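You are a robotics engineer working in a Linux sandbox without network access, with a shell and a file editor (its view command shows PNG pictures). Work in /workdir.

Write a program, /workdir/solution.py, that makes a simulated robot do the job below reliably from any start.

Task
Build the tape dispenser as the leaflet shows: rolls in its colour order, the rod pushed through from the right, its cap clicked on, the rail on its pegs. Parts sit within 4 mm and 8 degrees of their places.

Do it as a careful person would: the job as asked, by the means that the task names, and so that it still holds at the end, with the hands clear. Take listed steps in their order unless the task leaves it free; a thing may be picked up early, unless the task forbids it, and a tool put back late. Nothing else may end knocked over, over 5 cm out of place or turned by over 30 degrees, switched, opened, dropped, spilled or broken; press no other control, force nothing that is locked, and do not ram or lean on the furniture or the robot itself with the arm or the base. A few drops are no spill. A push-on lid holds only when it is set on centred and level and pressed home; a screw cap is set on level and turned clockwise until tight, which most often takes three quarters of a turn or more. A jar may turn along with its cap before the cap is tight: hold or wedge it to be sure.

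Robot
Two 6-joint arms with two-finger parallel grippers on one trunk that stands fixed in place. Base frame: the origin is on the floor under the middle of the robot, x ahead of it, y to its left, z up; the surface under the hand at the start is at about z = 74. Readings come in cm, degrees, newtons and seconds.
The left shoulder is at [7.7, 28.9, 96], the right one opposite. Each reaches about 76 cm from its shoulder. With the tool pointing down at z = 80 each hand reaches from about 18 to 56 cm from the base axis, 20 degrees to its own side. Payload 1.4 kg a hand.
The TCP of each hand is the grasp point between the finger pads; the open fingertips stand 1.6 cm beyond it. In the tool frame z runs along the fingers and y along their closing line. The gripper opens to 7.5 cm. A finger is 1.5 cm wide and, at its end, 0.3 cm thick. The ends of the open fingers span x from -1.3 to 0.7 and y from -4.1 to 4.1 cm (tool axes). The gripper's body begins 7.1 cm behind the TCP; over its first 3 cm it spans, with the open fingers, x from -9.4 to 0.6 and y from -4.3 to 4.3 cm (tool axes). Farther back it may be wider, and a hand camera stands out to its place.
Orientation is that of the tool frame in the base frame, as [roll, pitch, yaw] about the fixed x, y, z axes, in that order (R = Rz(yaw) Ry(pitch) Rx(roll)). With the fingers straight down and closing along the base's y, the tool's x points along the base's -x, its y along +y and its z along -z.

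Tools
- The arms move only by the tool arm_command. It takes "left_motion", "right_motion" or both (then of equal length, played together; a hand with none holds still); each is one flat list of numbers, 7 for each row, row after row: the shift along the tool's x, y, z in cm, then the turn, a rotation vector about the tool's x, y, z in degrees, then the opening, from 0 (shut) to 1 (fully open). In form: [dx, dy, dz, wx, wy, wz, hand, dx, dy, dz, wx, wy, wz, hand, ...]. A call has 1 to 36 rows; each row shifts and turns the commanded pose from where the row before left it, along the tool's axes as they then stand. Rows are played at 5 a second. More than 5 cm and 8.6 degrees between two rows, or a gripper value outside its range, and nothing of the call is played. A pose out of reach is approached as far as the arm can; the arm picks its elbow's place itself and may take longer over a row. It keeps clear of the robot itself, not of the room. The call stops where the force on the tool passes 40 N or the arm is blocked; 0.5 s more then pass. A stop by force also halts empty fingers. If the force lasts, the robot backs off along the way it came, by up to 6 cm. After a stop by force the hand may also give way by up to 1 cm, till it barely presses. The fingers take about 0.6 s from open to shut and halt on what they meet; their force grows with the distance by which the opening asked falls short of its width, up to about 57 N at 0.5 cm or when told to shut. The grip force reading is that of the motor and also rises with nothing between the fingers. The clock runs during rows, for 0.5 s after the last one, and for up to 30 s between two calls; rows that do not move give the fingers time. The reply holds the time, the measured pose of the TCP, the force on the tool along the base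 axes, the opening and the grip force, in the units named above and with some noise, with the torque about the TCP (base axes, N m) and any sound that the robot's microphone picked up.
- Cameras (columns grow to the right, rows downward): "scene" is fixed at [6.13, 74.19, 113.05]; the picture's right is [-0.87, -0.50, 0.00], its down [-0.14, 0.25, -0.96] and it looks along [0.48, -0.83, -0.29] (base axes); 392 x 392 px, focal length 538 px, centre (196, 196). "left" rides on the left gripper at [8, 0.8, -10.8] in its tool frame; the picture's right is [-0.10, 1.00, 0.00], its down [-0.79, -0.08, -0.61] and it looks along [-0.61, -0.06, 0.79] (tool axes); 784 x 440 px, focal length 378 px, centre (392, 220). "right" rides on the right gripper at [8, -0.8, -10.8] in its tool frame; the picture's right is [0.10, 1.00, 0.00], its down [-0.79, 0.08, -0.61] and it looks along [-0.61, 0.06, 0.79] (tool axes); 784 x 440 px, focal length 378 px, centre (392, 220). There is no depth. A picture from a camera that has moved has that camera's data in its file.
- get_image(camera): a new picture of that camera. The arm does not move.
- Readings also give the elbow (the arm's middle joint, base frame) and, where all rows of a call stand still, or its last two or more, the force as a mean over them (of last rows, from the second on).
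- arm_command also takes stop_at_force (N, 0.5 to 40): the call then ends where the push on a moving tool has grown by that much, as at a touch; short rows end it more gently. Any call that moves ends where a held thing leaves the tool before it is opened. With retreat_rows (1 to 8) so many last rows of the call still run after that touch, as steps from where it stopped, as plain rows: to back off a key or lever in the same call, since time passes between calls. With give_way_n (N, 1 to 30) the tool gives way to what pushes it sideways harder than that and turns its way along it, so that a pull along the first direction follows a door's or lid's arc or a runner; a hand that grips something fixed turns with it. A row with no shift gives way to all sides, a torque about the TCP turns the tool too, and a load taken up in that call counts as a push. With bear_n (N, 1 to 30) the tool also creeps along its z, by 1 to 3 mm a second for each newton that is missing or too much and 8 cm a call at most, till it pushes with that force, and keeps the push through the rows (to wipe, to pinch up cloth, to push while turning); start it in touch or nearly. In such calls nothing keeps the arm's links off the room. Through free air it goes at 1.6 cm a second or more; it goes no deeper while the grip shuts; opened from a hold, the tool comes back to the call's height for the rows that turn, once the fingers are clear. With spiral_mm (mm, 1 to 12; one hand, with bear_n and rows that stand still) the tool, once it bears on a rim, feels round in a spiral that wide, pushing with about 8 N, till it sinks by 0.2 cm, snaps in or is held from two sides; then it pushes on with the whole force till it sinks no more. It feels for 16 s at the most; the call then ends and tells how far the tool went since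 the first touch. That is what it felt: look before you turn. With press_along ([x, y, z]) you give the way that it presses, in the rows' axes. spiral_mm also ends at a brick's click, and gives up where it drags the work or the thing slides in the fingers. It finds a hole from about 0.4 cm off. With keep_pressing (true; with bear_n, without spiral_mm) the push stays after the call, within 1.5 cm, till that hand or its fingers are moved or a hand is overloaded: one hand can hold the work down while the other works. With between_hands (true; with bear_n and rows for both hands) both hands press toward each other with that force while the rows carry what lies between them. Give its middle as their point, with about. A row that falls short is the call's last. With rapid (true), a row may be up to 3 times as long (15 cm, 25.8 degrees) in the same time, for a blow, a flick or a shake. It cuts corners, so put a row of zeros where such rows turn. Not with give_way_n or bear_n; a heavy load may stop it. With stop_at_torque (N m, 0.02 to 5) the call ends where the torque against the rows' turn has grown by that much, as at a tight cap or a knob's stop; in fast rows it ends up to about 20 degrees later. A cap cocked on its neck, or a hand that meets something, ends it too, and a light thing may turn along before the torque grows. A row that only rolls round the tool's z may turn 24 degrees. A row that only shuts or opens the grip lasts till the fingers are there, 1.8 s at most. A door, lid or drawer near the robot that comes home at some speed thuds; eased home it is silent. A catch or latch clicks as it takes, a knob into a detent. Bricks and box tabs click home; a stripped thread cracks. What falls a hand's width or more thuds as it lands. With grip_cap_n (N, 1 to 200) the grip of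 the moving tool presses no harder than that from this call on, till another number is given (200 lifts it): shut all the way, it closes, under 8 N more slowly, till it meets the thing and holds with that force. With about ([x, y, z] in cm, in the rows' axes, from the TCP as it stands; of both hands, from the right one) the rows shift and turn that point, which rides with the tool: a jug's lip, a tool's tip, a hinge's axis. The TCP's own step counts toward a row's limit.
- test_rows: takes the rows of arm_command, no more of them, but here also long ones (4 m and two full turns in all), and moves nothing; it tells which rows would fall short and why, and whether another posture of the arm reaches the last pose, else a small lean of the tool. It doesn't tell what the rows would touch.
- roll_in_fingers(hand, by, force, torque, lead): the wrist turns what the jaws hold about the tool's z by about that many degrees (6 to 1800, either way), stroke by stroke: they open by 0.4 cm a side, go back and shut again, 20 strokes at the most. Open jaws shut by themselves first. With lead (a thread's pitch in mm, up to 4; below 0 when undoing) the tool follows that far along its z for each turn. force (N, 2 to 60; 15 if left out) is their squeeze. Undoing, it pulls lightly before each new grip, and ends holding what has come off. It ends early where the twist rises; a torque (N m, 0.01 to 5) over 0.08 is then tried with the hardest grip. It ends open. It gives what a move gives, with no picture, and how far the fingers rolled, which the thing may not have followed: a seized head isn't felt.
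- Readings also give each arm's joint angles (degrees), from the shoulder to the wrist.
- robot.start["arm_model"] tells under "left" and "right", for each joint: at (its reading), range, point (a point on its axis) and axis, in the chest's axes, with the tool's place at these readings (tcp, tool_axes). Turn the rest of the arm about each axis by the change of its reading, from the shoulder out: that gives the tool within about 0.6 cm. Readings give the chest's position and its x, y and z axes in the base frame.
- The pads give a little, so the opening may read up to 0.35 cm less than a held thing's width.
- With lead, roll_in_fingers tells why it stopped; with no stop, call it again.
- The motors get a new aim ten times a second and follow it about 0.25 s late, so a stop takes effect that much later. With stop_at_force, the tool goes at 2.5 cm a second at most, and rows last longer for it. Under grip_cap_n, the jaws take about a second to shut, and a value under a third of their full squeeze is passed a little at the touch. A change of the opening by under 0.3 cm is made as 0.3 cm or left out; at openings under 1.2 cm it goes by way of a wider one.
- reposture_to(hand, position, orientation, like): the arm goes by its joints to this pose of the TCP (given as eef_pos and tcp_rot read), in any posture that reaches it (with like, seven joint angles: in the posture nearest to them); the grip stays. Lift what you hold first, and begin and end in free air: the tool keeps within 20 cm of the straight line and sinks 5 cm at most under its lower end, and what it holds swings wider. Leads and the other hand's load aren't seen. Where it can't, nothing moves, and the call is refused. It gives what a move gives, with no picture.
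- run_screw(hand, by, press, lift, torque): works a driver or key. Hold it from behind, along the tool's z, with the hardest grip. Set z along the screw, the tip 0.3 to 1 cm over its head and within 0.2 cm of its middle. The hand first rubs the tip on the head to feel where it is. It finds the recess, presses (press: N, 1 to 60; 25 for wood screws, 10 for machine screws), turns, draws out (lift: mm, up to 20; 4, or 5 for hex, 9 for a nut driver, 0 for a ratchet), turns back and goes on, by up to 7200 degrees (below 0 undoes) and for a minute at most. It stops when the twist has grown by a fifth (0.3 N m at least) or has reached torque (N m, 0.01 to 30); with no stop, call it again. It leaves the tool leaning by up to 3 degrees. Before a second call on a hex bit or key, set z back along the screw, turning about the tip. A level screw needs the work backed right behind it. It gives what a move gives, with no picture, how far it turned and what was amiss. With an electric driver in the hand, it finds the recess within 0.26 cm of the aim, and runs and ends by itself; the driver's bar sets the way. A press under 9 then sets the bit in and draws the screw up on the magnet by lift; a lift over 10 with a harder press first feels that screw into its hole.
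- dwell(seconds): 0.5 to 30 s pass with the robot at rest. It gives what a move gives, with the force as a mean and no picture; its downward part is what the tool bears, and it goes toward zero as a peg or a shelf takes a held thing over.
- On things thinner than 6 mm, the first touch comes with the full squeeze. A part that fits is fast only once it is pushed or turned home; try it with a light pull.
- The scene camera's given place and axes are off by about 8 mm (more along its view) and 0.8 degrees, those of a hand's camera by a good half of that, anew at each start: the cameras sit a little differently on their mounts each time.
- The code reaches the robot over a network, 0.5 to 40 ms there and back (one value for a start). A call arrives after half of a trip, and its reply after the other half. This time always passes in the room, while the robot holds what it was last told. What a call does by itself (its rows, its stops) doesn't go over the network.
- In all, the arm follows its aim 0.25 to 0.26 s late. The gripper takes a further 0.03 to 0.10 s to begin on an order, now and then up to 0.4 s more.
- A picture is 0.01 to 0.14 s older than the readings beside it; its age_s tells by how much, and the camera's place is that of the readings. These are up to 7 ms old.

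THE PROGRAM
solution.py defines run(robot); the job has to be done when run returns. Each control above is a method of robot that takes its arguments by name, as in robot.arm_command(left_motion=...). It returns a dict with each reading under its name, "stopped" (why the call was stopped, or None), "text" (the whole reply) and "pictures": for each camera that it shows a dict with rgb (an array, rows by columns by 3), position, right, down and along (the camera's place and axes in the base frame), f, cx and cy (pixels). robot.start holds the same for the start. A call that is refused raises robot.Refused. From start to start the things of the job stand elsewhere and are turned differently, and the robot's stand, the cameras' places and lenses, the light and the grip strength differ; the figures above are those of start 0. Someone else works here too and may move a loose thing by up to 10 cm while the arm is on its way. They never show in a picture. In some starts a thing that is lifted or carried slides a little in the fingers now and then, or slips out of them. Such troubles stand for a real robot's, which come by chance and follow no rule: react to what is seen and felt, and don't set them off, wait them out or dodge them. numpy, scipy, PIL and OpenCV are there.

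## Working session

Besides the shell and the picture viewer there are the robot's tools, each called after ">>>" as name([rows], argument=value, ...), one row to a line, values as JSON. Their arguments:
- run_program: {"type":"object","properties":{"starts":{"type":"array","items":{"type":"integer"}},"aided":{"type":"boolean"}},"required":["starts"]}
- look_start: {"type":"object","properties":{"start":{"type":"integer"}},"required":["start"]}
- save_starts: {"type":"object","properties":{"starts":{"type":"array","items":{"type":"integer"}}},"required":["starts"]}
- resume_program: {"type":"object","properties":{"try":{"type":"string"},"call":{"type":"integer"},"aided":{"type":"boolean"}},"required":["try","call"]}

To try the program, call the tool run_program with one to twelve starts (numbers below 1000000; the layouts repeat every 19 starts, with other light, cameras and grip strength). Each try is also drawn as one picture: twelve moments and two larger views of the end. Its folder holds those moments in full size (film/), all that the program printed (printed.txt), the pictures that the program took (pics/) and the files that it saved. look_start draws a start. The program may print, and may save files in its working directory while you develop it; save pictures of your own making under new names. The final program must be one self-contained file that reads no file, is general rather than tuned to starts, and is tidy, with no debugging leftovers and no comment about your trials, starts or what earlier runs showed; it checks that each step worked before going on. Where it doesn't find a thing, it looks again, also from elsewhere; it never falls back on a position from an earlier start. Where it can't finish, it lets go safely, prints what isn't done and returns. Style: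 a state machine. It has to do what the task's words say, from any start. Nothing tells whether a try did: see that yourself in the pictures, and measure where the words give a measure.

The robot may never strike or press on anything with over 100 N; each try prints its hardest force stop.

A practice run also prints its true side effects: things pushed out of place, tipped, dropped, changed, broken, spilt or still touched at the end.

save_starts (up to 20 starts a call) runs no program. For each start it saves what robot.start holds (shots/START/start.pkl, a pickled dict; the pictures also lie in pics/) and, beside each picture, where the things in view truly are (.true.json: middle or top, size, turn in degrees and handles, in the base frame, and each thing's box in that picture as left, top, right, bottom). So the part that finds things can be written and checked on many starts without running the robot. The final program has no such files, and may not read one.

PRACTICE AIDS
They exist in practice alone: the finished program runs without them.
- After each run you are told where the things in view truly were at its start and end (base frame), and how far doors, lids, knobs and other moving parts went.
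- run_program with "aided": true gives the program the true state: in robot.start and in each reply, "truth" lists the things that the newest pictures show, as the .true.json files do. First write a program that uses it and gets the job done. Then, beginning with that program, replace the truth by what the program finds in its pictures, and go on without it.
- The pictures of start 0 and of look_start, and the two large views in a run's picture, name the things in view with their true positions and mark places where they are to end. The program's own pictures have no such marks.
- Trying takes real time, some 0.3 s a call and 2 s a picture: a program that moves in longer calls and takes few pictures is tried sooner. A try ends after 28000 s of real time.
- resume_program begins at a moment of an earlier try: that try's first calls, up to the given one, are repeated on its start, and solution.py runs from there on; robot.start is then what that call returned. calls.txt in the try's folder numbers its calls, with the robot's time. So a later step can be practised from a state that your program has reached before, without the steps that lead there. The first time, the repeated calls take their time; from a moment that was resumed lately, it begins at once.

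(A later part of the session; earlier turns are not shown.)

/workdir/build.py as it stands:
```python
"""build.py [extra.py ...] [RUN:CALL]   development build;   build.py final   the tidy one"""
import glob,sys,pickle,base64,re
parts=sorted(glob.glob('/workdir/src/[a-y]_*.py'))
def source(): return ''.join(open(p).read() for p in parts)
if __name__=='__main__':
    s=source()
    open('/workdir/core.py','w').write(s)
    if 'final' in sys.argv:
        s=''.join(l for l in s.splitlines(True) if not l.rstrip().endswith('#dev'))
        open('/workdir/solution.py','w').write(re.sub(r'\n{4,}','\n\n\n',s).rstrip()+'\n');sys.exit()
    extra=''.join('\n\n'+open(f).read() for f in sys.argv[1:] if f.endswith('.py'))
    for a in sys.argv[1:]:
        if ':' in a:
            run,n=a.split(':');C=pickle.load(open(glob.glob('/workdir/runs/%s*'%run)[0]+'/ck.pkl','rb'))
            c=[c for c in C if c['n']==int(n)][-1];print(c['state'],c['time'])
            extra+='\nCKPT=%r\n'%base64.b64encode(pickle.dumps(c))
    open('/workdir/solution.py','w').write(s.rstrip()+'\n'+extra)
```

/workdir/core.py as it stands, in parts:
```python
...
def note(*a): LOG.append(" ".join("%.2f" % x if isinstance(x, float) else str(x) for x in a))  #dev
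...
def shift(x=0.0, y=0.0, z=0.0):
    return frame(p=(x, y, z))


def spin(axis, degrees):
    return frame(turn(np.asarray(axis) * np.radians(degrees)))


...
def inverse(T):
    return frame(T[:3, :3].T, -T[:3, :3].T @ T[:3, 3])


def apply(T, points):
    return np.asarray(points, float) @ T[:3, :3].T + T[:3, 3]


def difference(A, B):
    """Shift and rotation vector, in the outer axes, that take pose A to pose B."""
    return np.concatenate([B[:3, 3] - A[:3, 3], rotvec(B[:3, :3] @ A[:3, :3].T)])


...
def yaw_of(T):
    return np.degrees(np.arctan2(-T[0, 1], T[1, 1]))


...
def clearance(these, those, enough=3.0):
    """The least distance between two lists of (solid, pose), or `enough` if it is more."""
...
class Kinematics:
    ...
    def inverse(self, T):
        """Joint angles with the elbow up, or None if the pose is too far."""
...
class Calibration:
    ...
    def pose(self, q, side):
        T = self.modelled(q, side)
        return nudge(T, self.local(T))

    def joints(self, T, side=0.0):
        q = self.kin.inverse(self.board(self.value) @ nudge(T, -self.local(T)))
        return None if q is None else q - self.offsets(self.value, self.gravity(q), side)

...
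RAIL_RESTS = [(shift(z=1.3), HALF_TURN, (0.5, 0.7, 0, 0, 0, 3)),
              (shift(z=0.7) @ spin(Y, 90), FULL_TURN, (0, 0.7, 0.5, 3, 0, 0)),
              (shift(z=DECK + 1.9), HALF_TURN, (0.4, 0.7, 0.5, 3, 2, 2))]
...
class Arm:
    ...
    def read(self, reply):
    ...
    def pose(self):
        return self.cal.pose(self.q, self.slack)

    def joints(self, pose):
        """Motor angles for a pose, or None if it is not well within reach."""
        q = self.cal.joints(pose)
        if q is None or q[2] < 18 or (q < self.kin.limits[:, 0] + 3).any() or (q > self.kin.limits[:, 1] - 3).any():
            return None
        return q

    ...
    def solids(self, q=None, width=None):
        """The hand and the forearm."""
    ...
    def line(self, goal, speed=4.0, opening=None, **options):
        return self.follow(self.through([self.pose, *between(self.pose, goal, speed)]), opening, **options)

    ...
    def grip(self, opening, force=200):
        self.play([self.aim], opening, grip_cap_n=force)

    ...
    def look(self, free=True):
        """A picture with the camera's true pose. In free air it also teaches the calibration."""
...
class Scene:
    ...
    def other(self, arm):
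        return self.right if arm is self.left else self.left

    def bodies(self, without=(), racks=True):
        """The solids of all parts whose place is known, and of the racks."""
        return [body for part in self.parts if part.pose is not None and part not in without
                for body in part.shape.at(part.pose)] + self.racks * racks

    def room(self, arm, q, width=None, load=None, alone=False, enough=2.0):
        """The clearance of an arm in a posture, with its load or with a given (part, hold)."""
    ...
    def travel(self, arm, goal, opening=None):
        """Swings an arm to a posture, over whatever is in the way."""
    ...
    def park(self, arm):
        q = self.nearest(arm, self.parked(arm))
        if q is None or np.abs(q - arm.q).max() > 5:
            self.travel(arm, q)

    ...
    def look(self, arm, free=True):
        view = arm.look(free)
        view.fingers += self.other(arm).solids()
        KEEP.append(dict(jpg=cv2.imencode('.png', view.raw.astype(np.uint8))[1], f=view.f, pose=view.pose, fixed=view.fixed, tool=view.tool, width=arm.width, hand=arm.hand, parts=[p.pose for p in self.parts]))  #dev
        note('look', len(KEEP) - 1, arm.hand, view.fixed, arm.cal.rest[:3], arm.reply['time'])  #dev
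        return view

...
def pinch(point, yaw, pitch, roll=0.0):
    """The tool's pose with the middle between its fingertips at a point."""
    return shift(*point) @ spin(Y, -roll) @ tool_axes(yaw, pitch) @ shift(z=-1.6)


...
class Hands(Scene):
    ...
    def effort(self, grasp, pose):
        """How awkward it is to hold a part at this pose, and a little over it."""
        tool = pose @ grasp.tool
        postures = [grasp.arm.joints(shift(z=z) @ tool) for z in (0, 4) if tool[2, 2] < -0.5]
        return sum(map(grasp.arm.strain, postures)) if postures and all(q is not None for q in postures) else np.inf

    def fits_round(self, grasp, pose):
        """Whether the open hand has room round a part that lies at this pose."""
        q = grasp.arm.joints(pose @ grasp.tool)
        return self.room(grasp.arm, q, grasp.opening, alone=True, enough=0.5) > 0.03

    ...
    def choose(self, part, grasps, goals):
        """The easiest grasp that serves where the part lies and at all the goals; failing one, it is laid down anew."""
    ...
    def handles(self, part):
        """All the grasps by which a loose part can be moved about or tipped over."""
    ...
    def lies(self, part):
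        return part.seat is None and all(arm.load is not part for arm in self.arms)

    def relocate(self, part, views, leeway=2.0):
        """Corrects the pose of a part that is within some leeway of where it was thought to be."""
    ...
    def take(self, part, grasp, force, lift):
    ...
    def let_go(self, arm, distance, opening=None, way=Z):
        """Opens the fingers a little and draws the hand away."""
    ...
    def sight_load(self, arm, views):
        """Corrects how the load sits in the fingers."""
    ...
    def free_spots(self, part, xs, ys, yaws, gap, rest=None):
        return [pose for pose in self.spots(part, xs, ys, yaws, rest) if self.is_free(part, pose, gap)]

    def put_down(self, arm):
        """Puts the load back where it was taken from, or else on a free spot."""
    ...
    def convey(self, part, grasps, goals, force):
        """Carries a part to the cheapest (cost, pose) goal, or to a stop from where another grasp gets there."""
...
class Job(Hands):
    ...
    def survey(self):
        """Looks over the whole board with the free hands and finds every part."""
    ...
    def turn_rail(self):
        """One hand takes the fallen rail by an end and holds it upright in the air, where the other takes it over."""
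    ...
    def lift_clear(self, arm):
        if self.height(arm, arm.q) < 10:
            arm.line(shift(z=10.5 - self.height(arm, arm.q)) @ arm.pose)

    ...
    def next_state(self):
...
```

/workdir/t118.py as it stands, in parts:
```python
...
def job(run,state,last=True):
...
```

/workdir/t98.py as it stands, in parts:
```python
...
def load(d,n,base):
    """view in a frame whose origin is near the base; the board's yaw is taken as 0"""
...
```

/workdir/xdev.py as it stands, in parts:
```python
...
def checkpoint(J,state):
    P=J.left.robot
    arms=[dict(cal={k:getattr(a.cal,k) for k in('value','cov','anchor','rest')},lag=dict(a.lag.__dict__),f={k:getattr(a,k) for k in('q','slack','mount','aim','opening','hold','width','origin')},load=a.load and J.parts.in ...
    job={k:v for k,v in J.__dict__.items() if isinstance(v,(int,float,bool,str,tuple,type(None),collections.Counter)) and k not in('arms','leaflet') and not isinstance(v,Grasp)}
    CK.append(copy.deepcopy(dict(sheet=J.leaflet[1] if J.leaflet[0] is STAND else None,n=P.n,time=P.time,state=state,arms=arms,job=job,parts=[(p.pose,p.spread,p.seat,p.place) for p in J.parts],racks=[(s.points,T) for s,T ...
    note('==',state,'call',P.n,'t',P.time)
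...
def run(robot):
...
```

View /workdir/runs/116_start612/film.png

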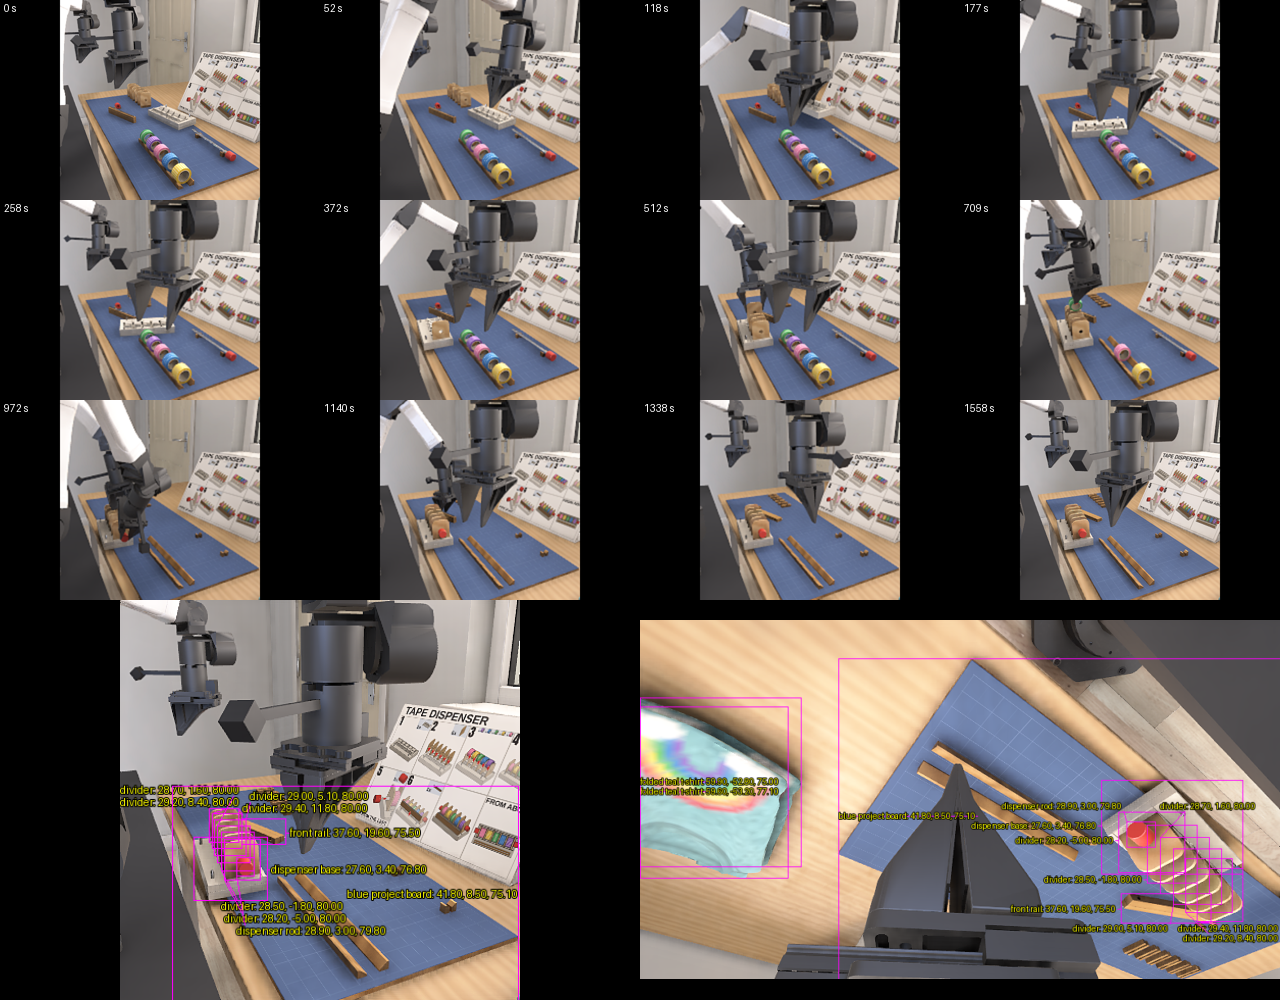

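```bash
cd /workdir && cat > xside.py <<'E'
def tip(J,rng,ang):
    """practice only: lays the rail on its side at a free spot"""
    g=J.choose(J.rail,J.handles(J.rail)[:12],[]);a=g.arm
    J.take(J.rail,g,40,2.5)
    spots=J.free_spots(J.rail,range(28,46,2),range(-30,32,4),range(0,360,20),3.5,J.rail.lies[0])
    for i in rng.permutation(len(spots)):
        goal=shift(z=0.3)@spots[i]@spin(Y,ang)
        q,up=a.joints(goal@g.tool),a.joints(shift(z=5)@goal@g.tool)
        if q is not None and up is not None and J.room(a,q,4.5,alone=True)>0.1:
            try: J.travel(a,up)
            except Trouble: continue
            break
    a.line(goal@g.tool);a.grip(4.5);a.load=None;a.line(shift(*-3*a.pose[:3,2])@a.pose);J.lift_clear(a);J.rail.pose=None
    note('TIPPED',a.hand,goal[:3,3],yaw_of(spots[i]),ang)
def experiment(J,state):
    rng=np.random.default_rng(1)
    for n,ang in enumerate((45,-45,45,-45)):
        tip(J,rng,ang)
        try:
            J.survey();note('LIES',J.rail.pose[2,:3],J.rail.pose[:3,3],yaw_of(J.rail.pose))
            if n==3: return J.run(J.next_state())
            if J.next_state()=='turn_rail' or abs(J.rail.pose[2,2])<0.7:
                checkpoint(J,'turn_rail');J.turn_rail()
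                a=[a for a in J.arms if a.load][0];J.sight_load(a,[J.look(a)]);note('HOLD',a.hand,difference(inverse(a.grasp.tool),a.hold)*[1,1,1,57,57,57])
        except Trouble as t:
            note('TROUBLE',t);return J.run('recover')
E
python3 build.py xdev.py xside.py 110_start412:510
```

```text
set_rail 892.1
```

>>> resume_program(try="110_start412", call=510)

```text
start 412: the program ran to its end; ended at 1020 s after 52 calls; force stops 0; side effects: tape rail is still touched; picture: runs/118_start412/film.png
truly, at the start (base frame, cm): dispenser base middle [34.2, 10.3, 76.8], turned 125.0 degrees; divider middle [38.5, 48.8, 78.5], turned -90.0 degrees; divider middle [38.6, 44.8, 78.5], turned -90.0 degrees; divider middle [38.6, 40.8, 78.5], turned -90.0 degrees; divider middle [38.6, 36.8, 78.5], turned -90.0 degrees; divider middle [38.6, 32.8, 78.5], turned -90.0 degrees; divider middle [38.6, 28.8, 78.5], turned -90.0 degrees; washi tape middle [25.1, -16.9, 77.2], turned 179.0 degrees; washi tape middle [25.1, -28.1, 77.2], turned 179.0 degrees; washi tape middle [25.1, -5.7, 77.2], turned 179.0 degrees; washi tape middle [25.1, -22.5, 77.2], turned 179.0 degrees; washi tape middle [25.1, -11.3, 77.2], turned 179.0 degrees; dispenser rod middle [43.1, -16.4, 76.2], turned -92.0 degrees; front rail middle [22.1, 11.8, 76.3], turned -90.0 degrees; end cap middle [25.6, 32.8, 76.2], turned -90.0 degrees; blue project board middle [30.6, 10.3, 75.1], turned -90.0 degrees
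truly, at the end (base frame, cm): dispenser base middle [39.9, 3.4, 76.8], turned -120.0 degrees; divider middle [45.3, 10.1, 80.0], turned 60.0 degrees; divider middle [43.6, 7.2, 80.0], turned 61.0 degrees; divider middle [41.9, 4.2, 80.0], turned 60.0 degrees; divider middle [40.2, 1.3, 80.0], turned 60.0 degrees; divider middle [38.5, -1.6, 80.0], turned -120.0 degrees; divider middle [36.8, -4.5, 80.0], turned -120.0 degrees; washi tape middle [44.4, 8.7, 79.8], turned -30.0 degrees; washi tape middle [42.7, 5.8, 79.8], turned -30.0 degrees; washi tape middle [41.1, 3.0, 79.8], turned -30.0 degrees; washi tape middle [39.3, 0.0, 79.8], turned -30.0 degrees; washi tape middle [37.7, -2.9, 79.8], turned -30.0 degrees; dispenser rod middle [40.9, 2.4, 79.8], turned -30.0 degrees; front rail middle [38.1, -2.5, 89.0], turned -129.0 degrees; end cap middle [46.1, 11.2, 79.8], turned 150.0 degrees; blue project board middle [30.6, 10.4, 75.1], turned -90.0 degrees
 a.line(goal@g.tool);a.grip(4.5);a.load=None;a.line(shift(*-3*a.pose[:3,2])@a.pose);J.lift_clear(a);J.rail.pose=None
    ~~~~~~^^^^^^^^^^^^^
  File "solution.py", line 1101, in line
    return self.follow(self.through([self.pose, *between(self.pose, goal, speed)]), opening, **options)
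                       ~~~~~~~~~~~~^^^^^^^^^^^^^^^^^^^^^^^^^^^^^^^^^^^^^^^^^^^^^^^
  File "solution.py", line 1097, in through
    raise Trouble("a move is out of reach")
<run_path>.Trouble: a move is out of reach
```

```bash
cd /workdir; grep -v "^look\|^  trim\|^  vice\|^slid\|^track\|^final\|relocate base" runs/118*/log.txt | cut -c1-170 | head -150
```

```text
chose rail left 0.17 0.17
relocate rail [-0.   -0.04  0.    0.    0.    0.02] 1.00 104
at grasp [-0.01 -0.03  0.03  0.1  -0.01  0.15]
gripped 1.36 35.10 [-0.1   0.04 -0.13  0.2   0.26  0.07]
lifted 1.36 [-0.11  0.11 -0.25  0.16  0.21 -0.21] [-1.6, 2.0, -2.4]
TIPPED left [ 4.93 12.08  1.6 ] -120.00 45
found base [ 9.33 -7.05  0.  ] -30.10 0.92 0.75
found rail [ 5.84 12.95  0.7 ] 57.50 0.90 0.75
sheet [24.52 -8.61 -0.47] -4.49 0.87 371
LIES [-1.  0.  0.] [ 5.84 12.95  0.7 ] 57.54
== turn_rail call 543 t 973.70
chose rail left 4.00 0
relocate rail [-0.03  0.02  0.   -0.   -0.    0.02] 0.99 145
at grasp [ 0.14 -0.16  0.08 -0.08  0.02  0.02]
gripped 2.90 57.80 [ 0.14 -0.17  0.06 -0.13 -0.07  0.01]
lifted 2.90 [ 0.01  0.    0.01  0.05 -0.21 -0.21] [-0.5, -1.5, -2.8]
relocate rail [ 0.14 -0.18 -0.17 -0.45 -0.83  1.22] 0.89 79
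at grasp [-0.05 -0.03  0.01 -0.13  0.01  0.1 ]
gripped 1.33 36.50 [-0.21 -0.12 -0.28 -0.19  0.25  0.1 ]
hold [ 0.08  0.07 -0.04  1.99 -1.73 -0.31] 0.87 55
HOLD right [-0.15 -0.03  0.08 -0.01 -2.75 -0.4 ]
```

```bash
cd /workdir; cut -c1-170 runs/118*/log.txt | head -60; grep "site\|^TRUE" runs/110_start412/log.txt | tail -5; tail -5 runs/118*/calls.txt; python3 - <<'E'
from t118 import *
J=job('110_start412','set_rail')
print(J.base.pose[:3,3],yaw_of(J.base.pose),apply(inverse(J.left.cal.robot),J.base.pose[:3,3]))
E
```

```text
chose rail left 0.17 0.17
look 0 left True [-0.06  0.   -0.2 ] 897.20
relocate rail [-0.   -0.04  0.    0.    0.    0.02] 1.00 104
slid 52.00 13.50 27.00 37.00 32.50 22.00 12.00
at grasp [-0.01 -0.03  0.03  0.1  -0.01  0.15]
gripped 1.36 35.10 [-0.1   0.04 -0.13  0.2   0.26  0.07]
lifted 1.36 [-0.11  0.11 -0.25  0.16  0.21 -0.21] [-1.6, 2.0, -2.4]
TIPPED left [ 4.93 12.08  1.6 ] -120.00 45
look 1 left True [-0.04 -0.12 -0.05] 923.50
look 2 left True [-0.07 -0.14  0.04] 928.10
look 3 left True [ 0.03 -0.11  0.07] 932.80
look 4 left True [ 0.01 -0.1  -0.  ] 937.40
look 5 left True [ 0.1  -0.05 -0.01] 942.80
look 6 right True [-0.12 -0.06 -0.16] 951.00
look 7 right True [-0.1  -0.05 -0.02] 955.60
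look 8 right True [0.05 0.07 0.12] 960.40
look 9 right True [-0.03  0.05  0.01] 965.20
look 10 right True [ 0.04  0.03 -0.05] 970.50
relocate base [ 1.    0.55  0.    0.    0.   -2.82] 0.13 1351
found base [ 9.33 -7.05  0.  ] -30.10 0.92 0.75
found rail [ 5.84 12.95  0.7 ] 57.50 0.90 0.75
sheet [24.52 -8.61 -0.47] -4.49 0.87 371
LIES [-1.  0.  0.] [ 5.84 12.95  0.7 ] 57.54
== turn_rail call 543 t 973.70
chose rail left 4.00 0
look 11 left True [ 0.03 -0.06 -0.04] 981.00
relocate rail [-0.03  0.02  0.   -0.   -0.    0.02] 0.99 145
slid 70.50 -8.50 13.50 33.50 27.50 22.00 10.50
at grasp [ 0.14 -0.16  0.08 -0.08  0.02  0.02]
gripped 2.90 57.80 [ 0.14 -0.17  0.06 -0.13 -0.07  0.01]
lifted 2.90 [ 0.01  0.    0.01  0.05 -0.21 -0.21] [-0.5, -1.5, -2.8]
look 12 right True [ 0.05 -0.06  0.19] 1002.10
relocate rail [ 0.14 -0.18 -0.17 -0.45 -0.83  1.22] 0.89 79
at grasp [-0.05 -0.03  0.01 -0.13  0.01  0.1 ]
gripped 1.33 36.50 [-0.21 -0.12 -0.28 -0.19  0.25  0.1 ]
look 13 right True [ 0.07 -0.05  0.14] 1007.30
hold [ 0.08  0.07 -0.04  1.99 -1.73 -0.31] 0.87 55
HOLD right [-0.15 -0.03  0.08 -0.01 -2.75 -0.4 ]
site [ 4.99 -7.82  0.  ] 1.04 2184.21
site [ 4.99 -7.82  0.  ] 1.04 1.14
558 1008.9 s arm_command
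559 1010.5 s arm_command
560 1018.6 s arm_command
561 1019.7 s arm_command
562 1019.8 s get_image
[ 4.91 -8.14  0.  ] -4.211343290177903 [35.71  1.79 74.72]
```

View /workdir/runs/118_start412/film.png

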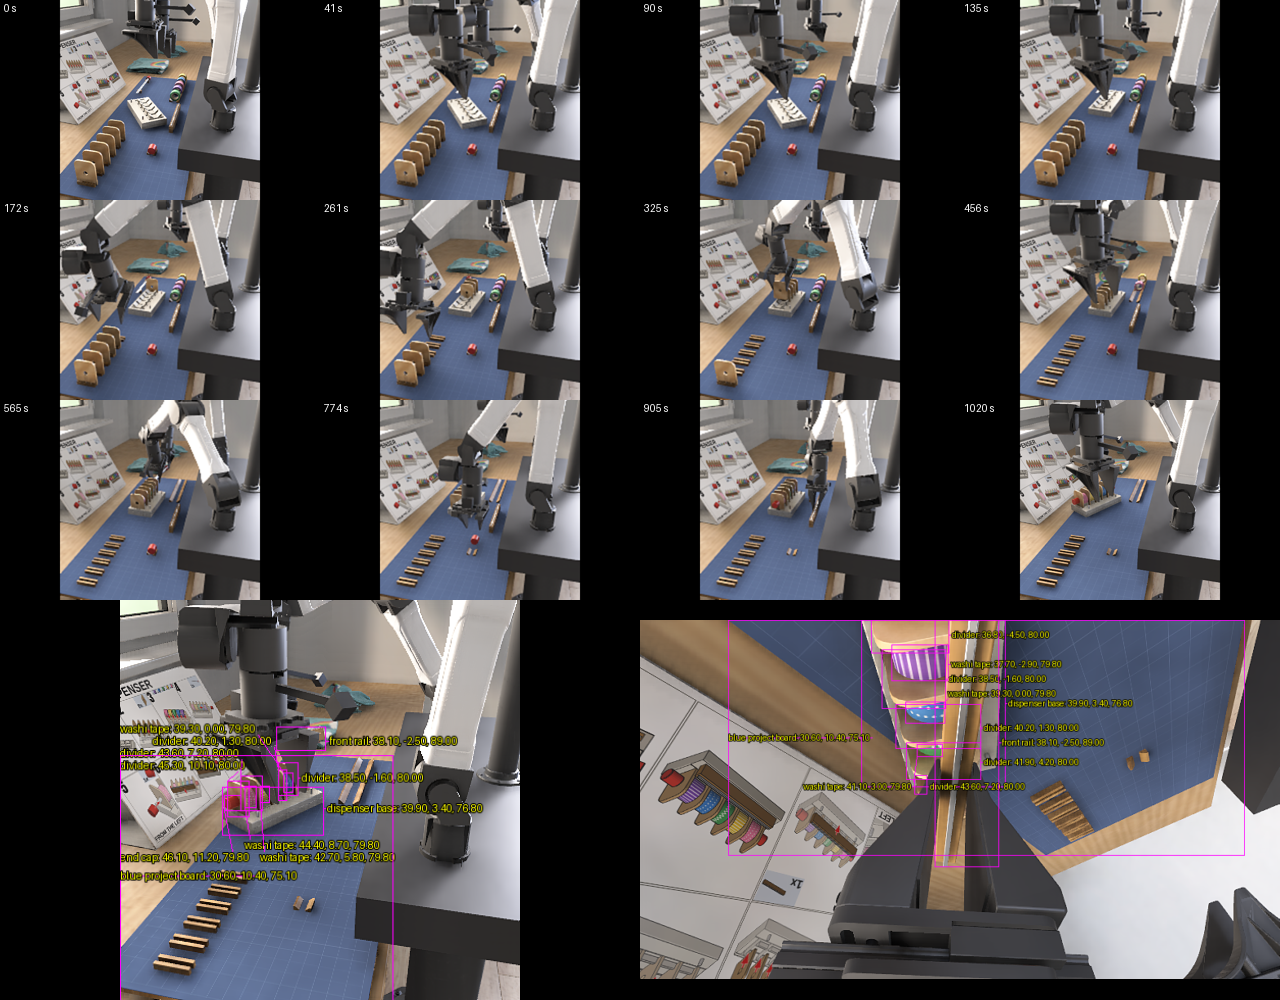

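```bash
cd /workdir && python3 - <<'E'
from t118 import *
np.set_printoptions(precision=1,suppress=True,linewidth=200)
T=pickle.load(open('runs/118_start412/trace.pkl','rb'))
J=job('110_start412','set_rail');a=J.left
g=J.handles(J.rail)[:12]
for t in T[:16]:
    arm=J.left if t['hand']=='left' else J.right
    print(t['time'],t['hand'],t['load'],len(t['aims']),'lag',t['aims'][-1]-t['q'],'f',t['f'],'tip',arm.cal.pose(t['q'],arm.slack)[:3,3], 'q',t['q'])
for t in T[:14]:
    if t['time']>903:
        print(t['time'],[ (round(clearance(a.solids(q,1.4)[:-1],J.bodies([J.rail],False),9),1),round(clearance(a.solids(q,1.4)[-1:],J.bodies([J.rail],False),9),1)) for q in t['aims'][::3]])
E
sed -n 508,535p runs/118*/calls.txt
```

```text
897.2 left None 22 lag [-0.4  0.2  0.5 -0.3  0.2 -0.1] f [0.1, -0.3, 2.4] tip [-8.6  1.2  6.2] q [ 57.3  24.6 119.6  47.1  96.6 -30.5]
899.9 left None 9 lag [ 0.1  0.7 -0.1  0.3  0.4  0.6] f [0.9, 0.1, 1.6] tip [-8.4  1.2  6.4] q [ 57.1  23.4 120.4  46.3  96.6 -31.2]
901.6 left None 6 lag [-0.2  0.4  0.3 -0.2 -0.6  0.3] f [0.2, -0.2, 1.3] tip [-8.5  1.1  3.1] q [ 57.3  29.  121.7  40.   96.3 -30.7]
903.1 left None 1 lag [-0.   0.1  0.2 -0.  -0.4  0.4] f [0.6, -0.6, 0.3] tip [-8.6  1.2  2.9] q [ 57.1  29.3 121.8  39.8  96.1 -30.9]
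904.7 left rail 5 lag [-0.2 -1.  -0.8  1.2  0.4  0. ] f [-1.6, 2.0, -2.4] tip [-8.6  1.2  5.4] q [ 57.1  25.2 120.8  44.7  96.2 -31.2]
911.3 left rail 22 lag [-1.8  1.4  0.1 -1.6  2.4  1.3] f [-6.2, -1.1, 5.6] tip [4.1 9.8 3.6] q [ 37.4  48.5  97.5  56.  131.8  18.2]
912.3 left rail 1 lag [-1.6  1.8  0.1 -1.9  0.3  0.8] f [-6.8, -1.7, 7.7] tip [ 4.5 10.2  4.2] q [ 37.1  48.2  97.5  56.3 133.9  18.7]
913.8 left None 5 lag [ 0.2 -0.9 -0.5  0.7  0.1  0.8] f [1.6, -1.2, -1.4] tip [4.5 8.7 5.7] q [ 38.8  48.   93.5  62.  133.9  23.2]
916.5 left None 11 lag [ 0.  -1.  -0.5  0.7  0.3  0.5] f [0.7, -0.6, -2.0] tip [ 4.6  8.8 13.2] q [ 38.6  39.2  89.4  74.6 133.9  23.5]
920.5 left None 17 lag [-0.6 -0.9  0.3  0.7 -0.6 -0.5] f [4.1, -0.3, 0.3] tip [-3.9 26.5 21.3] q [-10.   -3.5 112.3  72.4  91.8 -36.5]
923.5 left None 12 lag [ 0.1  0.2 -0.3 -0.2 -0.3  0.6] f [-0.4, 1.6, -1.1] tip [-6.3  7.9 19.6] q [ 29.1   1.9 111.2  71.2  90.7  15.3]
928.1 left None 19 lag [-0.7  0.  -0.6  0.1 -0.  -0.8] f [-2.9, -1.0, -0.8] tip [ 2.3 18.4 19.9] q [ 12.6   3.5 108.8  70.1  92.5 -75.5]
932.8 left None 19 lag [-0.4  0.4 -0.5  0.5  0.3  0.3] f [-3.3, -1.2, -0.8] tip [ 5.5 31.7 20.1] q [-14.5  29.5  76.9  84.1  97.1 -27.2]
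937.4 left None 19 lag [-0.3 -0.9  0.3 -0.1 -0.1 -0.3] f [4.0, -0.2, 0.9] tip [ 1.1 36.5 19.9] q [ -23.2    3.1  109.9   66.7   94.7 -112.3]
942.8 left None 23 lag [-0.1 -0.  -0.5  0.8 -0.3  0.6] f [-0.7, 0.6, -0.8] tip [-4.6 27.8 19.6] q [-16.7   4.5 109.4  73.7  92.7 -15.7]
945.4 left None 9 lag [-0.1 -0.6 -0.   0.5 -0.4 -0.7] f [3.6, 0.8, 1.4] tip [-4.3 25.9 21.2] q [ -8.9  -3.7 112.8  73.2  91.5 -36.6]
903.1 [(np.float64(5.0), 9)]
904.7 [(np.float64(6.2), 9), (np.float64(6.7), 9)]
911.3 [(np.float64(5.5), 9), (np.float64(3.0), 9), (np.float64(1.4), 9), (np.float64(0.2), 9), (np.float64(-0.6), np.float64(9.0)), (np.float64(-2.0), np.float64(7.5)), (np.float64(-3.8), np.float64(6.3)), (np.float64(-3.3), np.float64(5.6))]
912.3 [(np.float64(-3.3), np.float64(5.6))]
913.8 [(np.float64(-3.2), np.float64(7.5)), (np.float64(-1.5), np.float64(9.0))]
916.5 [(np.float64(-0.8), 9), (np.float64(0.9), 9), (np.float64(2.8), 9), (np.float64(5.1), 9)]
920.5 [(np.float64(4.9), 9), (np.float64(6.8), 9), (9, 9), (9, 9), (9, 9), (9, 9)]
923.5 [(9, 9), (9, 9), (9, 9), (9, 9)]
928.1 [(9, 9), (9, 9), (9, 9), (9, 9), (9, 9), (9, 9), (9, 9)]
932.8 [(9, 9), (9, 9), (9, 9), (9, 9), (9, 9), (9, 9), (9, 9)]
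937.4 [(9, 9), (9, 9), (9, 9), (9, 9), (9, 9), (9, 9), (9, 9)]
508 886.7 s arm_command
509 886.7 s get_image
510 892.1 s arm_command
511 897.2 s arm_command
512 897.3 s get_image
513 899.9 s arm_command
514 901.6 s arm_command
515 903.1 s arm_command
516 904.7 s arm_command
517 911.3 s arm_command
518 912.3 s arm_command
519 913.8 s arm_command
520 916.5 s arm_command
521 920.5 s arm_command
522 923.5 s arm_command
523 923.6 s get_image
524 928.1 s arm_command
525 928.2 s get_image
526 932.8 s arm_command
527 932.8 s get_image
528 937.4 s arm_command
529 937.4 s get_image
530 942.8 s arm_command
531 942.8 s get_image
532 945.4 s arm_command
533 951.0 s arm_command
534 951.0 s get_image
535 955.6 s arm_command
```

```bash
cd /workdir && cat > xside.py <<'E'
def tip(J,rng,ang):
    """practice only: lays the rail on its side at a free spot"""
    g=J.choose(J.rail,J.handles(J.rail)[:12],[]);a=g.arm
    J.take(J.rail,g,40,2.5)
    spots=J.free_spots(J.rail,range(28,46,2),range(-30,32,4),range(0,360,20),3.5,J.rail.lies[0])
    for i in rng.permutation(len(spots)):
        goal=shift(z=1.2)@spots[i]@spin(Y,ang)
        q,up=a.joints(goal@g.tool),a.joints(shift(z=5)@goal@g.tool)
        if q is not None and up is not None and J.room(a,q,4.0,alone=True)>0.1:
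            try: J.travel(a,up)
            except Trouble: continue
            break
    else: raise RuntimeError('no spot')
    a.line(goal@g.tool);a.grip(4.0);a.load=None;a.line(shift(*-3*a.pose[:3,2])@a.pose);J.lift_clear(a);J.rail.pose=None
    note('TIPPED',a.hand,goal[:3,3],yaw_of(spots[i]),ang)
def experiment(J,state):
    rng=np.random.default_rng(1)
    for n,ang in enumerate((42,-42,42,-42,42)):
        tip(J,rng,ang)
        try:
            J.survey();note('LIES',J.rail.pose[2,:3],J.rail.pose[:3,3],yaw_of(J.rail.pose))
            if n==4: return J.run(J.next_state())
            if abs(J.rail.pose[2,2])<0.7:
                checkpoint(J,'turn_rail');J.turn_rail()
                a=[a for a in J.arms if a.load][0];J.sight_load(a,[J.look(a)]);note('HOLD',a.hand,difference(inverse(a.grasp.tool),a.hold)*[1,1,1,57,57,57])
        except Trouble as t:
            note('TROUBLE',t);return J.run('recover')
E
python3 build.py xdev.py xside.py 110_start412:510
```

```text
set_rail 892.1
```

>>> resume_program(try="110_start412", call=510)

```text
start 412: the program ran to its end; ended at 905 s after 6 calls; force stops 0; side effects: tape rail is still touched; picture: runs/119_start412/film.png
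truly, at the start (base frame, cm): dispenser base middle [34.2, 10.3, 76.8], turned 125.0 degrees; divider middle [38.5, 48.8, 78.5], turned -90.0 degrees; divider middle [38.6, 44.8, 78.5], turned -90.0 degrees; divider middle [38.6, 40.8, 78.5], turned -90.0 degrees; divider middle [38.6, 36.8, 78.5], turned -90.0 degrees; divider middle [38.6, 32.8, 78.5], turned -90.0 degrees; divider middle [38.6, 28.8, 78.5], turned -90.0 degrees; washi tape middle [25.1, -16.9, 77.2], turned 179.0 degrees; washi tape middle [25.1, -28.1, 77.2], turned 179.0 degrees; washi tape middle [25.1, -5.7, 77.2], turned 179.0 degrees; washi tape middle [25.1, -22.5, 77.2], turned 179.0 degrees; washi tape middle [25.1, -11.3, 77.2], turned 179.0 degrees; dispenser rod middle [43.1, -16.4, 76.2], turned -92.0 degrees; front rail middle [22.1, 11.8, 76.3], turned -90.0 degrees; end cap middle [25.6, 32.8, 76.2], turned -90.0 degrees; blue project board middle [30.6, 10.3, 75.1], turned -90.0 degrees
truly, at the end (base frame, cm): dispenser base middle [35.5, 2.3, 76.8], turned -94.0 degrees; divider middle [37.3, 10.6, 80.0], turned 86.0 degrees; divider middle [37.1, 7.3, 80.0], turned 86.0 degrees; divider middle [36.9, 3.9, 80.0], turned 86.0 degrees; divider middle [36.7, 0.5, 80.0], turned 86.0 degrees; divider middle [36.4, -2.9, 80.0], turned -94.0 degrees; divider middle [36.2, -6.3, 80.0], turned -94.0 degrees; washi tape middle [37.3, 9.1, 79.8], turned -4.0 degrees; washi tape middle [37.0, 5.8, 79.8], turned -4.0 degrees; washi tape middle [36.8, 2.4, 79.8], turned -4.0 degrees; washi tape middle [36.5, -1.0, 79.8], turned -4.0 degrees; washi tape middle [36.3, -4.4, 79.8], turned -4.0 degrees; dispenser rod middle [36.9, 1.8, 79.8], turned -4.0 degrees; front rail middle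 [22.2, 12.0, 78.7], turned -90.0 degrees; end cap middle [37.6, 12.0, 79.8], turned 176.0 degrees; blue project board middle [30.6, 10.4, 75.1], turned -90.0 degrees
Traceback (most recent call last):
  File "solution.py", line 2509, in run
    if 'experiment' in globals(): experiment(J,state)
                                  ~~~~~~~~~~^^^^^^^^^
  File "solution.py", line 2535, in experiment
    tip(J,rng,ang)
    ~~~^^^^^^^^^^^
  File "solution.py", line 2529, in tip
    else: raise RuntimeError('no spot')
          ^^^^^^^^^^^^^^^^^^^^^^^^^^^^^
RuntimeError: no spot
```

```bash
cd /workdir; grep -v "^look\|^  trim\|^  vice\|^slid\|^track\|^final\|relocate base" runs/119*/log.txt | cut -c1-170 | head -150
```

```text
chose rail left 0.17 0.17
relocate rail [-0.   -0.05  0.    0.    0.    0.02] 1.00 104
at grasp [ 0.03 -0.09  0.09 -0.17 -0.15 -0.03]
gripped 1.36 35.20 [-0.07  0.   -0.08  0.02 -0.04  0.28]
lifted 1.36 [-0.07  0.08 -0.2   0.19  0.18  0.17] [-0.5, 0.0, -2.8]
```

```bash
cd /workdir && cat > t120.py <<'E'
from t118 import *
J=job('110_start412','set_rail')
g=J.choose(J.rail,J.handles(J.rail)[:12],[]);a=g.arm
a.load,a.hold,a.width=J.rail,inverse(g.tool),1.4
spots=J.free_spots(J.rail,range(28,46,2),range(-30,32,4),range(0,360,20),3.5,J.rail.lies[0])
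print(len(spots),g.tool.round(2))
for ang in(42,-42,35,30):
  for h in(1.2,2.2):
    c=collections.Counter()
    for s in spots[::3]:
        goal=shift(z=h)@s@spin(Y,ang)
        q,up=a.joints(goal@g.tool),a.joints(shift(z=5)@goal@g.tool)
        c['reach' if q is None or up is None else round(J.room(a,q,4.0,alone=True)*2)/2]+=1
    print(ang,h,c)
E
python3 t120.py
```

```text
52 [[-0.   -1.   -0.    0.  ]
 [-0.98  0.   -0.17  0.28]
 [ 0.17  0.   -0.98  1.58]
 [ 0.    0.    0.    1.  ]]
42 1.2 Counter({'reach': 15, -1.5: 1, -2.0: 1, -3.5: 1})
42 2.2 Counter({'reach': 15, -1.5: 2, -3.0: 1})
-42 1.2 Counter({1.0: 9, 'reach': 8, -1.5: 1})
-42 2.2 Counter({2.0: 9, 'reach': 8, -1.0: 1})
35 1.2 Counter({'reach': 13, -2.0: 1, -1.0: 1, -2.5: 1, -1.5: 1, -3.0: 1})
35 2.2 Counter({'reach': 13, -1.5: 1, -1.0: 1, -2.0: 1, -0.5: 1, -2.5: 1})
30 1.2 Counter({'reach': 11, -1.5: 2, -0.5: 2, -2.0: 1, -2.5: 1, 0.5: 1})
30 2.2 Counter({'reach': 11, -1.0: 2, 0.0: 1, 0.5: 1, -1.5: 1, -2.0: 1, 1.5: 1})
```

```bash
cd /workdir && python3 - <<'E'
s=open('xside.py').read()
s=s.replace("spots=J.free_spots(J.rail,range(28,46,2),range(-30,32,4),range(0,360,20),3.5,J.rail.lies[0])\n    for i in rng.permutation(len(spots)):","spots=J.free_spots(J.rail,range(24,48,2),range(-32,36,3),range(0,360,15),2.8,J.rail.lies[0])\n    for ang,i in itertools.product((ang,-ang),rng.permutation(len(spots))):")
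s=s.replace("(42,-42,42,-42,42)","(-40,40,-40,40,-40)").replace("shift(z=1.2)@spots","shift(z=1.4)@spots")
open('xside.py','w').write(s)
E
python3 build.py xdev.py xside.py 110_start412:510
```

```text
set_rail 892.1
```

>>> resume_program(try="110_start412", call=510)

```text
start 412: the program ran to its end; ended at 1006 s after 43 calls; force stops 0; side effects: tape rail is still touched; picture: runs/120_start412/film.png
truly, at the start (base frame, cm): dispenser base middle [34.2, 10.3, 76.8], turned 125.0 degrees; divider middle [38.5, 48.8, 78.5], turned -90.0 degrees; divider middle [38.6, 44.8, 78.5], turned -90.0 degrees; divider middle [38.6, 40.8, 78.5], turned -90.0 degrees; divider middle [38.6, 36.8, 78.5], turned -90.0 degrees; divider middle [38.6, 32.8, 78.5], turned -90.0 degrees; divider middle [38.6, 28.8, 78.5], turned -90.0 degrees; washi tape middle [25.1, -16.9, 77.2], turned 179.0 degrees; washi tape middle [25.1, -28.1, 77.2], turned 179.0 degrees; washi tape middle [25.1, -5.7, 77.2], turned 179.0 degrees; washi tape middle [25.1, -22.5, 77.2], turned 179.0 degrees; washi tape middle [25.1, -11.3, 77.2], turned 179.0 degrees; dispenser rod middle [43.1, -16.4, 76.2], turned -92.0 degrees; front rail middle [22.1, 11.8, 76.3], turned -90.0 degrees; end cap middle [25.6, 32.8, 76.2], turned -90.0 degrees; blue project board middle [30.6, 10.3, 75.1], turned -90.0 degrees
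truly, at the end (base frame, cm): dispenser base middle [35.5, 2.3, 76.8], turned -94.0 degrees; divider middle [37.3, 10.6, 80.0], turned 86.0 degrees; divider middle [37.1, 7.3, 80.0], turned 86.0 degrees; divider middle [36.9, 3.9, 80.0], turned 86.0 degrees; divider middle [36.7, 0.5, 80.0], turned 86.0 degrees; divider middle [36.4, -2.9, 80.0], turned -94.0 degrees; divider middle [36.2, -6.3, 80.0], turned -94.0 degrees; washi tape middle [37.3, 9.1, 79.8], turned -4.0 degrees; washi tape middle [36.5, -1.0, 79.8], turned -4.0 degrees; washi tape middle [36.3, -4.4, 79.8], turned -4.0 degrees; dispenser rod middle [36.9, 1.8, 79.8], turned -4.0 degrees; front rail middle [22.3, 24.4, 81.2], turned -137.0 degrees; end cap middle [37.6, 12.0, 79.8], turned 176.0 degrees; blue project board middle [30.6, 10.4, 75.1], turned -90.0 degrees; folded teal t-shirt middle [49.6, -48.2, 77.1], turned -89.0 degrees; folded teal t-shirt middle [49.9, -47.8, 75.0], turned -91.0 degrees
3,2])@a.pose);J.lift_clear(a);J.rail.pose=None
    ~~~~~~^^^^^^^^^^^^^
  File "solution.py", line 1101, in line
    return self.follow(self.through([self.pose, *between(self.pose, goal, speed)]), opening, **options)
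           ~~~~~~~~~~~^^^^^^^^^^^^^^^^^^^^^^^^^^^^^^^^^^^^^^^^^^^^^^^^^^^^^^^^^^^^^^^^^^^^^^^^^^^^^^^^^
  File "solution.py", line 1077, in follow
    raise Trouble("the %s hand has met something on its way" % self.hand)
<run_path>.Trouble: the left hand has met something on its way
```

```bash
cd /workdir; grep -v "^look\|^  trim\|^  vice\|^slid\|^track\|^final\|relocate base" runs/120*/log.txt | cut -c1-170 | head -150
```

```text
chose rail left 0.17 0.17
relocate rail [ 0.   -0.03  0.    0.    0.    0.04] 0.99 104
at grasp [ 0.05 -0.05  0.11  0.04 -0.06  0.09]
gripped 1.36 35.70 [ 0.   -0.01 -0.08  0.04 -0.06  0.26]
lifted 1.36 [-0.09  0.07 -0.27  0.03  0.03 -0.04] [0.0, 0.4, -2.7]
TIPPED left [-5.03  8.95  2.7 ] 120.00 -40
found rail [-5.66  9.85  1.3 ] 120.00 0.99 0.75
LIES [0. 0. 1.] [-5.66  9.85  1.3 ] 120.00
chose rail left 0.17 0.17
relocate rail [-0.04  0.01  0.    0.    0.   -0.04] 1.00 102
at grasp [-0.02 -0.08 -0.05  0.1   0.27 -0.11]
gripped 1.36 36.30 [ 0.02 -0.15 -0.12 -0.12  0.26 -0.03]
lifted 1.36 [ 0.12 -0.05 -0.04  0.03 -0.13 -0.36] [-1.6, -0.3, -3.6]
```

```bash
cd /workdir && cat > xside.py <<'E'
def tip(J,rng,sign):
    """practice only: stands the rail on a free spot and pushes it over"""
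    spots=J.free_spots(J.rail,range(26,48,2),range(-32,36,3),range(0,360,15),3.5,J.rail.lies[0])
    held=[a for a in J.arms if a.load]
    if held:
        a=held[0];g=a.grasp._replace(tool=inverse(a.hold))
        a.origin=next(p for p in rng.permutation(spots) if J.effort(g,p)<1 and J.fits_round(g,shift(z=.2)@p));J.put_down(a);J.let_go(a,5);J.rail.spread=RAIL_RESTS[0][2];J.relocate(J.rail,[J.look(a)]);J.park(a)
    else: J.convey(J.rail,J.handles(J.rail),[(rng.uniform(0,3),p) for p in rng.permutation(spots)[:30]],30)
    for a,yaw in sorted(itertools.product(J.arms,(90,-90)),key=lambda o:-o[0].side*apply(inverse(J.left.cal.robot),J.rail.pose[:3,3])[1]):
        P=[J.rail.pose@pinch((x*sign,0,z),yaw,10) for x,z in((-1.7,5),(-1.7,0.6),(1.0,0.6),(1.0,7))]
        Q=[a.joints(p) for p in P]
        if all(q is not None for q in Q) and J.room(a,Q[1],0,alone=True)>0.2: break
    else: raise RuntimeError('no push')
    J.park(J.other(a));J.travel(a,Q[0],0)
    for p in P[1:]: a.line(p,free=False)
    note('TIPPED',a.hand,J.rail.pose[:3,3],yaw_of(J.rail.pose),sign);J.lift_clear(a);J.rail.pose=None
def experiment(J,state):
    rng=np.random.default_rng(SEED)
    for n,sign in enumerate(SIGNS):
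        try:
            tip(J,rng,sign)
            J.survey();note('LIES',J.rail.pose[2,:3],J.rail.pose[:3,3],yaw_of(J.rail.pose))
            if n==len(SIGNS)-1: return J.run(J.next_state())
            if abs(J.rail.pose[2,2])<0.7:
                checkpoint(J,'turn_rail');J.turn_rail()
                a=[a for a in J.arms if a.load][0];J.sight_load(a,[J.look(a)]);note('HOLD',a.hand,difference(inverse(a.grasp.tool),a.hold)*[1,1,1,57,57,57])
        except Trouble as t:
            note('TROUBLE',t);return J.run('recover')
SEED,SIGNS=1,(1,-1,1,-1,1)
E
python3 build.py xdev.py xside.py 110_start412:510
```

```text
set_rail 892.1
```

>>> resume_program(try="110_start412", call=510)

```text
start 412: the program ran to its end; ended at 1655 s after 316 calls; force stops 0; side effects: none; picture: runs/121_start412/film.png
truly, at the start (base frame, cm): dispenser base middle [34.2, 10.3, 76.8], turned 125.0 degrees; divider middle [38.5, 48.8, 78.5], turned -90.0 degrees; divider middle [38.6, 44.8, 78.5], turned -90.0 degrees; divider middle [38.6, 40.8, 78.5], turned -90.0 degrees; divider middle [38.6, 36.8, 78.5], turned -90.0 degrees; divider middle [38.6, 32.8, 78.5], turned -90.0 degrees; divider middle [38.6, 28.8, 78.5], turned -90.0 degrees; washi tape middle [25.1, -16.9, 77.2], turned 179.0 degrees; washi tape middle [25.1, -28.1, 77.2], turned 179.0 degrees; washi tape middle [25.1, -5.7, 77.2], turned 179.0 degrees; washi tape middle [25.1, -22.5, 77.2], turned 179.0 degrees; washi tape middle [25.1, -11.3, 77.2], turned 179.0 degrees; dispenser rod middle [43.1, -16.4, 76.2], turned -92.0 degrees; front rail middle [22.1, 11.8, 76.3], turned -90.0 degrees; end cap middle [25.6, 32.8, 76.2], turned -90.0 degrees; blue project board middle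 [30.6, 10.3, 75.1], turned -90.0 degrees
truly, at the end (base frame, cm): dispenser base middle [35.5, 2.3, 76.8], turned -94.0 degrees; divider middle [37.3, 10.6, 80.0], turned 86.0 degrees; divider middle [37.1, 7.3, 80.0], turned 86.0 degrees; divider middle [36.9, 3.9, 80.0], turned 86.0 degrees; divider middle [36.7, 0.5, 80.0], turned 86.0 degrees; divider middle [36.4, -2.9, 80.0], turned -94.0 degrees; divider middle [36.2, -6.3, 80.0], turned -94.0 degrees; washi tape middle [37.3, 9.1, 79.8], turned -4.0 degrees; washi tape middle [37.0, 5.8, 79.8], turned -4.0 degrees; washi tape middle [36.5, -1.0, 79.8], turned -4.0 degrees; washi tape middle [36.3, -4.4, 79.8], turned -4.0 degrees; dispenser rod middle [36.9, 1.8, 79.8], turned -4.0 degrees; front rail middle [27.3, 26.8, 76.0], turned 120.0 degrees; end cap middle [37.6, 12.0, 79.8], turned 176.0 degrees; blue project board middle [30.6, 10.4, 75.1], turned -90.0 degrees; tape dispenser leaflet middle [64.6, 1.1, 87.3], turned -94.0 degrees
turn_rail: the rail is not where it was
turn_rail: the rail is not in the fingers
set_rail: the rail is not in the fingers
set_rail: the rail is not where it was
set_rail: the rail is not in the fingers
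set_rail: the rail is not where it was
set_rail: the rail is not where it was
Not done: the rail is not built in.
```

```bash
cd /workdir; grep -v "^look\|^  trim\|^  vice\|^slid\|^track\|^final\|relocate base\|^lifted\|^at grasp" runs/121*/log.txt | cut -c1-170 | head -150
```

```text
convey rail left 0.39 0.17 1.40 [-5.11 14.94  1.3 ] -120.00 3.50
relocate rail [-0.   -0.04  0.    0.    0.    0.03] 1.00 104
gripped 1.36 27.90 [-0.16  0.07 -0.2  -0.04  0.36  0.22]
down [0.05 0.05 0.09 0.22 0.03 0.07]
relocate rail [ 0.23 -0.08  0.    0.    0.    0.11] 1.00 105
TIPPED left [-4.88 14.86  1.3 ] -119.89 1
found rail [-6.04 12.62  0.7 ] 60.60 0.88 0.75
LIES [-1. -0.  0.] [-6.04 12.62  0.7 ] 60.55
== turn_rail call 552 t 984.80
convey rail left 4.25 0.17 2.90 [-2.1  13.97  0.7 ] 165.00 3.90
relocate rail [-0.   -0.02  0.    0.    0.   -0.01] 1.00 111
gripped 2.96 16.70 [ 0.02  0.04 -0.13  0.03 -0.1  -0.5 ]
down [-0.03  0.04  0.1   0.11  0.03  0.4 ]
relocate rail [-0.48  0.13  0.    0.   -0.    0.44] 1.00 109
chose rail left 4.00 0
relocate rail [-0.01 -0.11  0.    0.   -0.    0.05] 1.00 66
gripped 2.93 58.30 [-0.02 -0.06 -0.   -0.01 -0.03 -0.31]
TROUBLE the left arm has no clear way
== recover call 575 t 1041.40
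== survey call 576 t 1045.90
== inspect call 595 t 1096.20
== turn_rail call 601 t 1111.20
chose rail left 3.99 0
relocate rail [ 0.86  0.16  0.25 -1.85  1.07  5.76] 0.12 50
TROUBLE turn_rail the rail is not where it was
== recover call 603 t 1113.20
== survey call 603 t 1113.20
relocate rail [-0.49 -0.21 -0.12  0.18 -0.1  -0.56] 0.11 295
found rail [-7.11 15.78  0.7 ] 52.60 0.83 0.75
== turn_rail call 624 t 1166.10
convey rail left 4.31 0.17 2.90 [-0.13 16.98  0.7 ] -0.00 2.90
relocate rail [-0.01  0.01  0.   -0.   -0.    0.03] 1.00 108
gripped 2.96 16.50 [-0.11  0.05 -0.12  0.17  0.15 -0.07]
STOP stopped in row 5 (left hand): the held thing left the tool; the commanded pose is now the measured one time: 1192.0
left_eef_pos: [28.35, 27.09, 79.17]
left_tcp_rot: [-179.0, -12.3, 109.7]
left_wrist_force: [-1.4, 1.7, 1.4]
left_ft_torque: [-0.01, 0.04, 0.1]
left_gripper_width: 2.12
left_grip_force: 0.
TROUBLE turn_rail the rail is not in the fingers
== recover call 632 t 1192.00
== survey call 634 t 1195.90
found rail [ -4.33 -31.25   1.3 ] 0.00 0.64 0.64
== set_rail call 675 t 1288.90
chose rail right 0.17 0.17
relocate rail [ 0.35  0.1   0.    0.    0.   -0.09] 0.50 100
gripped 0.00 33.20 [-0.14  0.04 -0.2   0.01  0.    0.33]
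TROUBLE set_rail the rail is not in the fingers
== recover call 680 t 1302.50
== survey call 682 t 1306.80
found rail [ -4.33 -30.67   1.3 ] 0.10 0.64 0.64
== set_rail call 723 t 1401.20
chose rail right 0.17 0.17
relocate rail [ 0.34  0.    0.    0.    0.   -0.1 ] 0.48 99
TROUBLE set_rail the rail is not where it was
== recover call 725 t 1409.30
== survey call 726 t 1411.80
relocate rail [-0.01  0.19  0.    0.    0.    0.16] 0.57 206
found rail [ -4.33 -31.18   1.3 ] 0.00 0.65 0.64
== set_rail call 767 t 1505.30
chose rail right 0.17 0.17
relocate rail [ 0.36 -0.09  0.    0.    0.   -0.08] 0.50 98
gripped 0.00 13.10 [-0.11 -0.02 -0.13 -0.09  0.11  0.24]
TROUBLE set_rail the rail is not in the fingers
== recover call 772 t 1518.30
== survey call 774 t 1522.40
found rail [ -4.36 -23.27   1.3 ] 0.20 0.60 0.60
== set_rail call 797 t 1579.10
chose rail right 0.17 0.17
relocate rail [ 0.57 -0.69  0.    0.    0.   -0.25] 0.48 92
TROUBLE set_rail the rail is not where it was
== recover call 799 t 1587.20
== survey call 800 t 1589.80
relocate rail [ 0.   -0.1   0.    0.    0.    0.01] 0.61 272
== set_rail call 823 t 1646.30
chose rail right 0.17 0.17
relocate rail [ 0.56 -0.01  0.    0.    0.   -0.24] 0.47 91
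TROUBLE set_rail the rail is not where it was
== recover call 825 t 1652.10
== end call 826 t 1654.70
```

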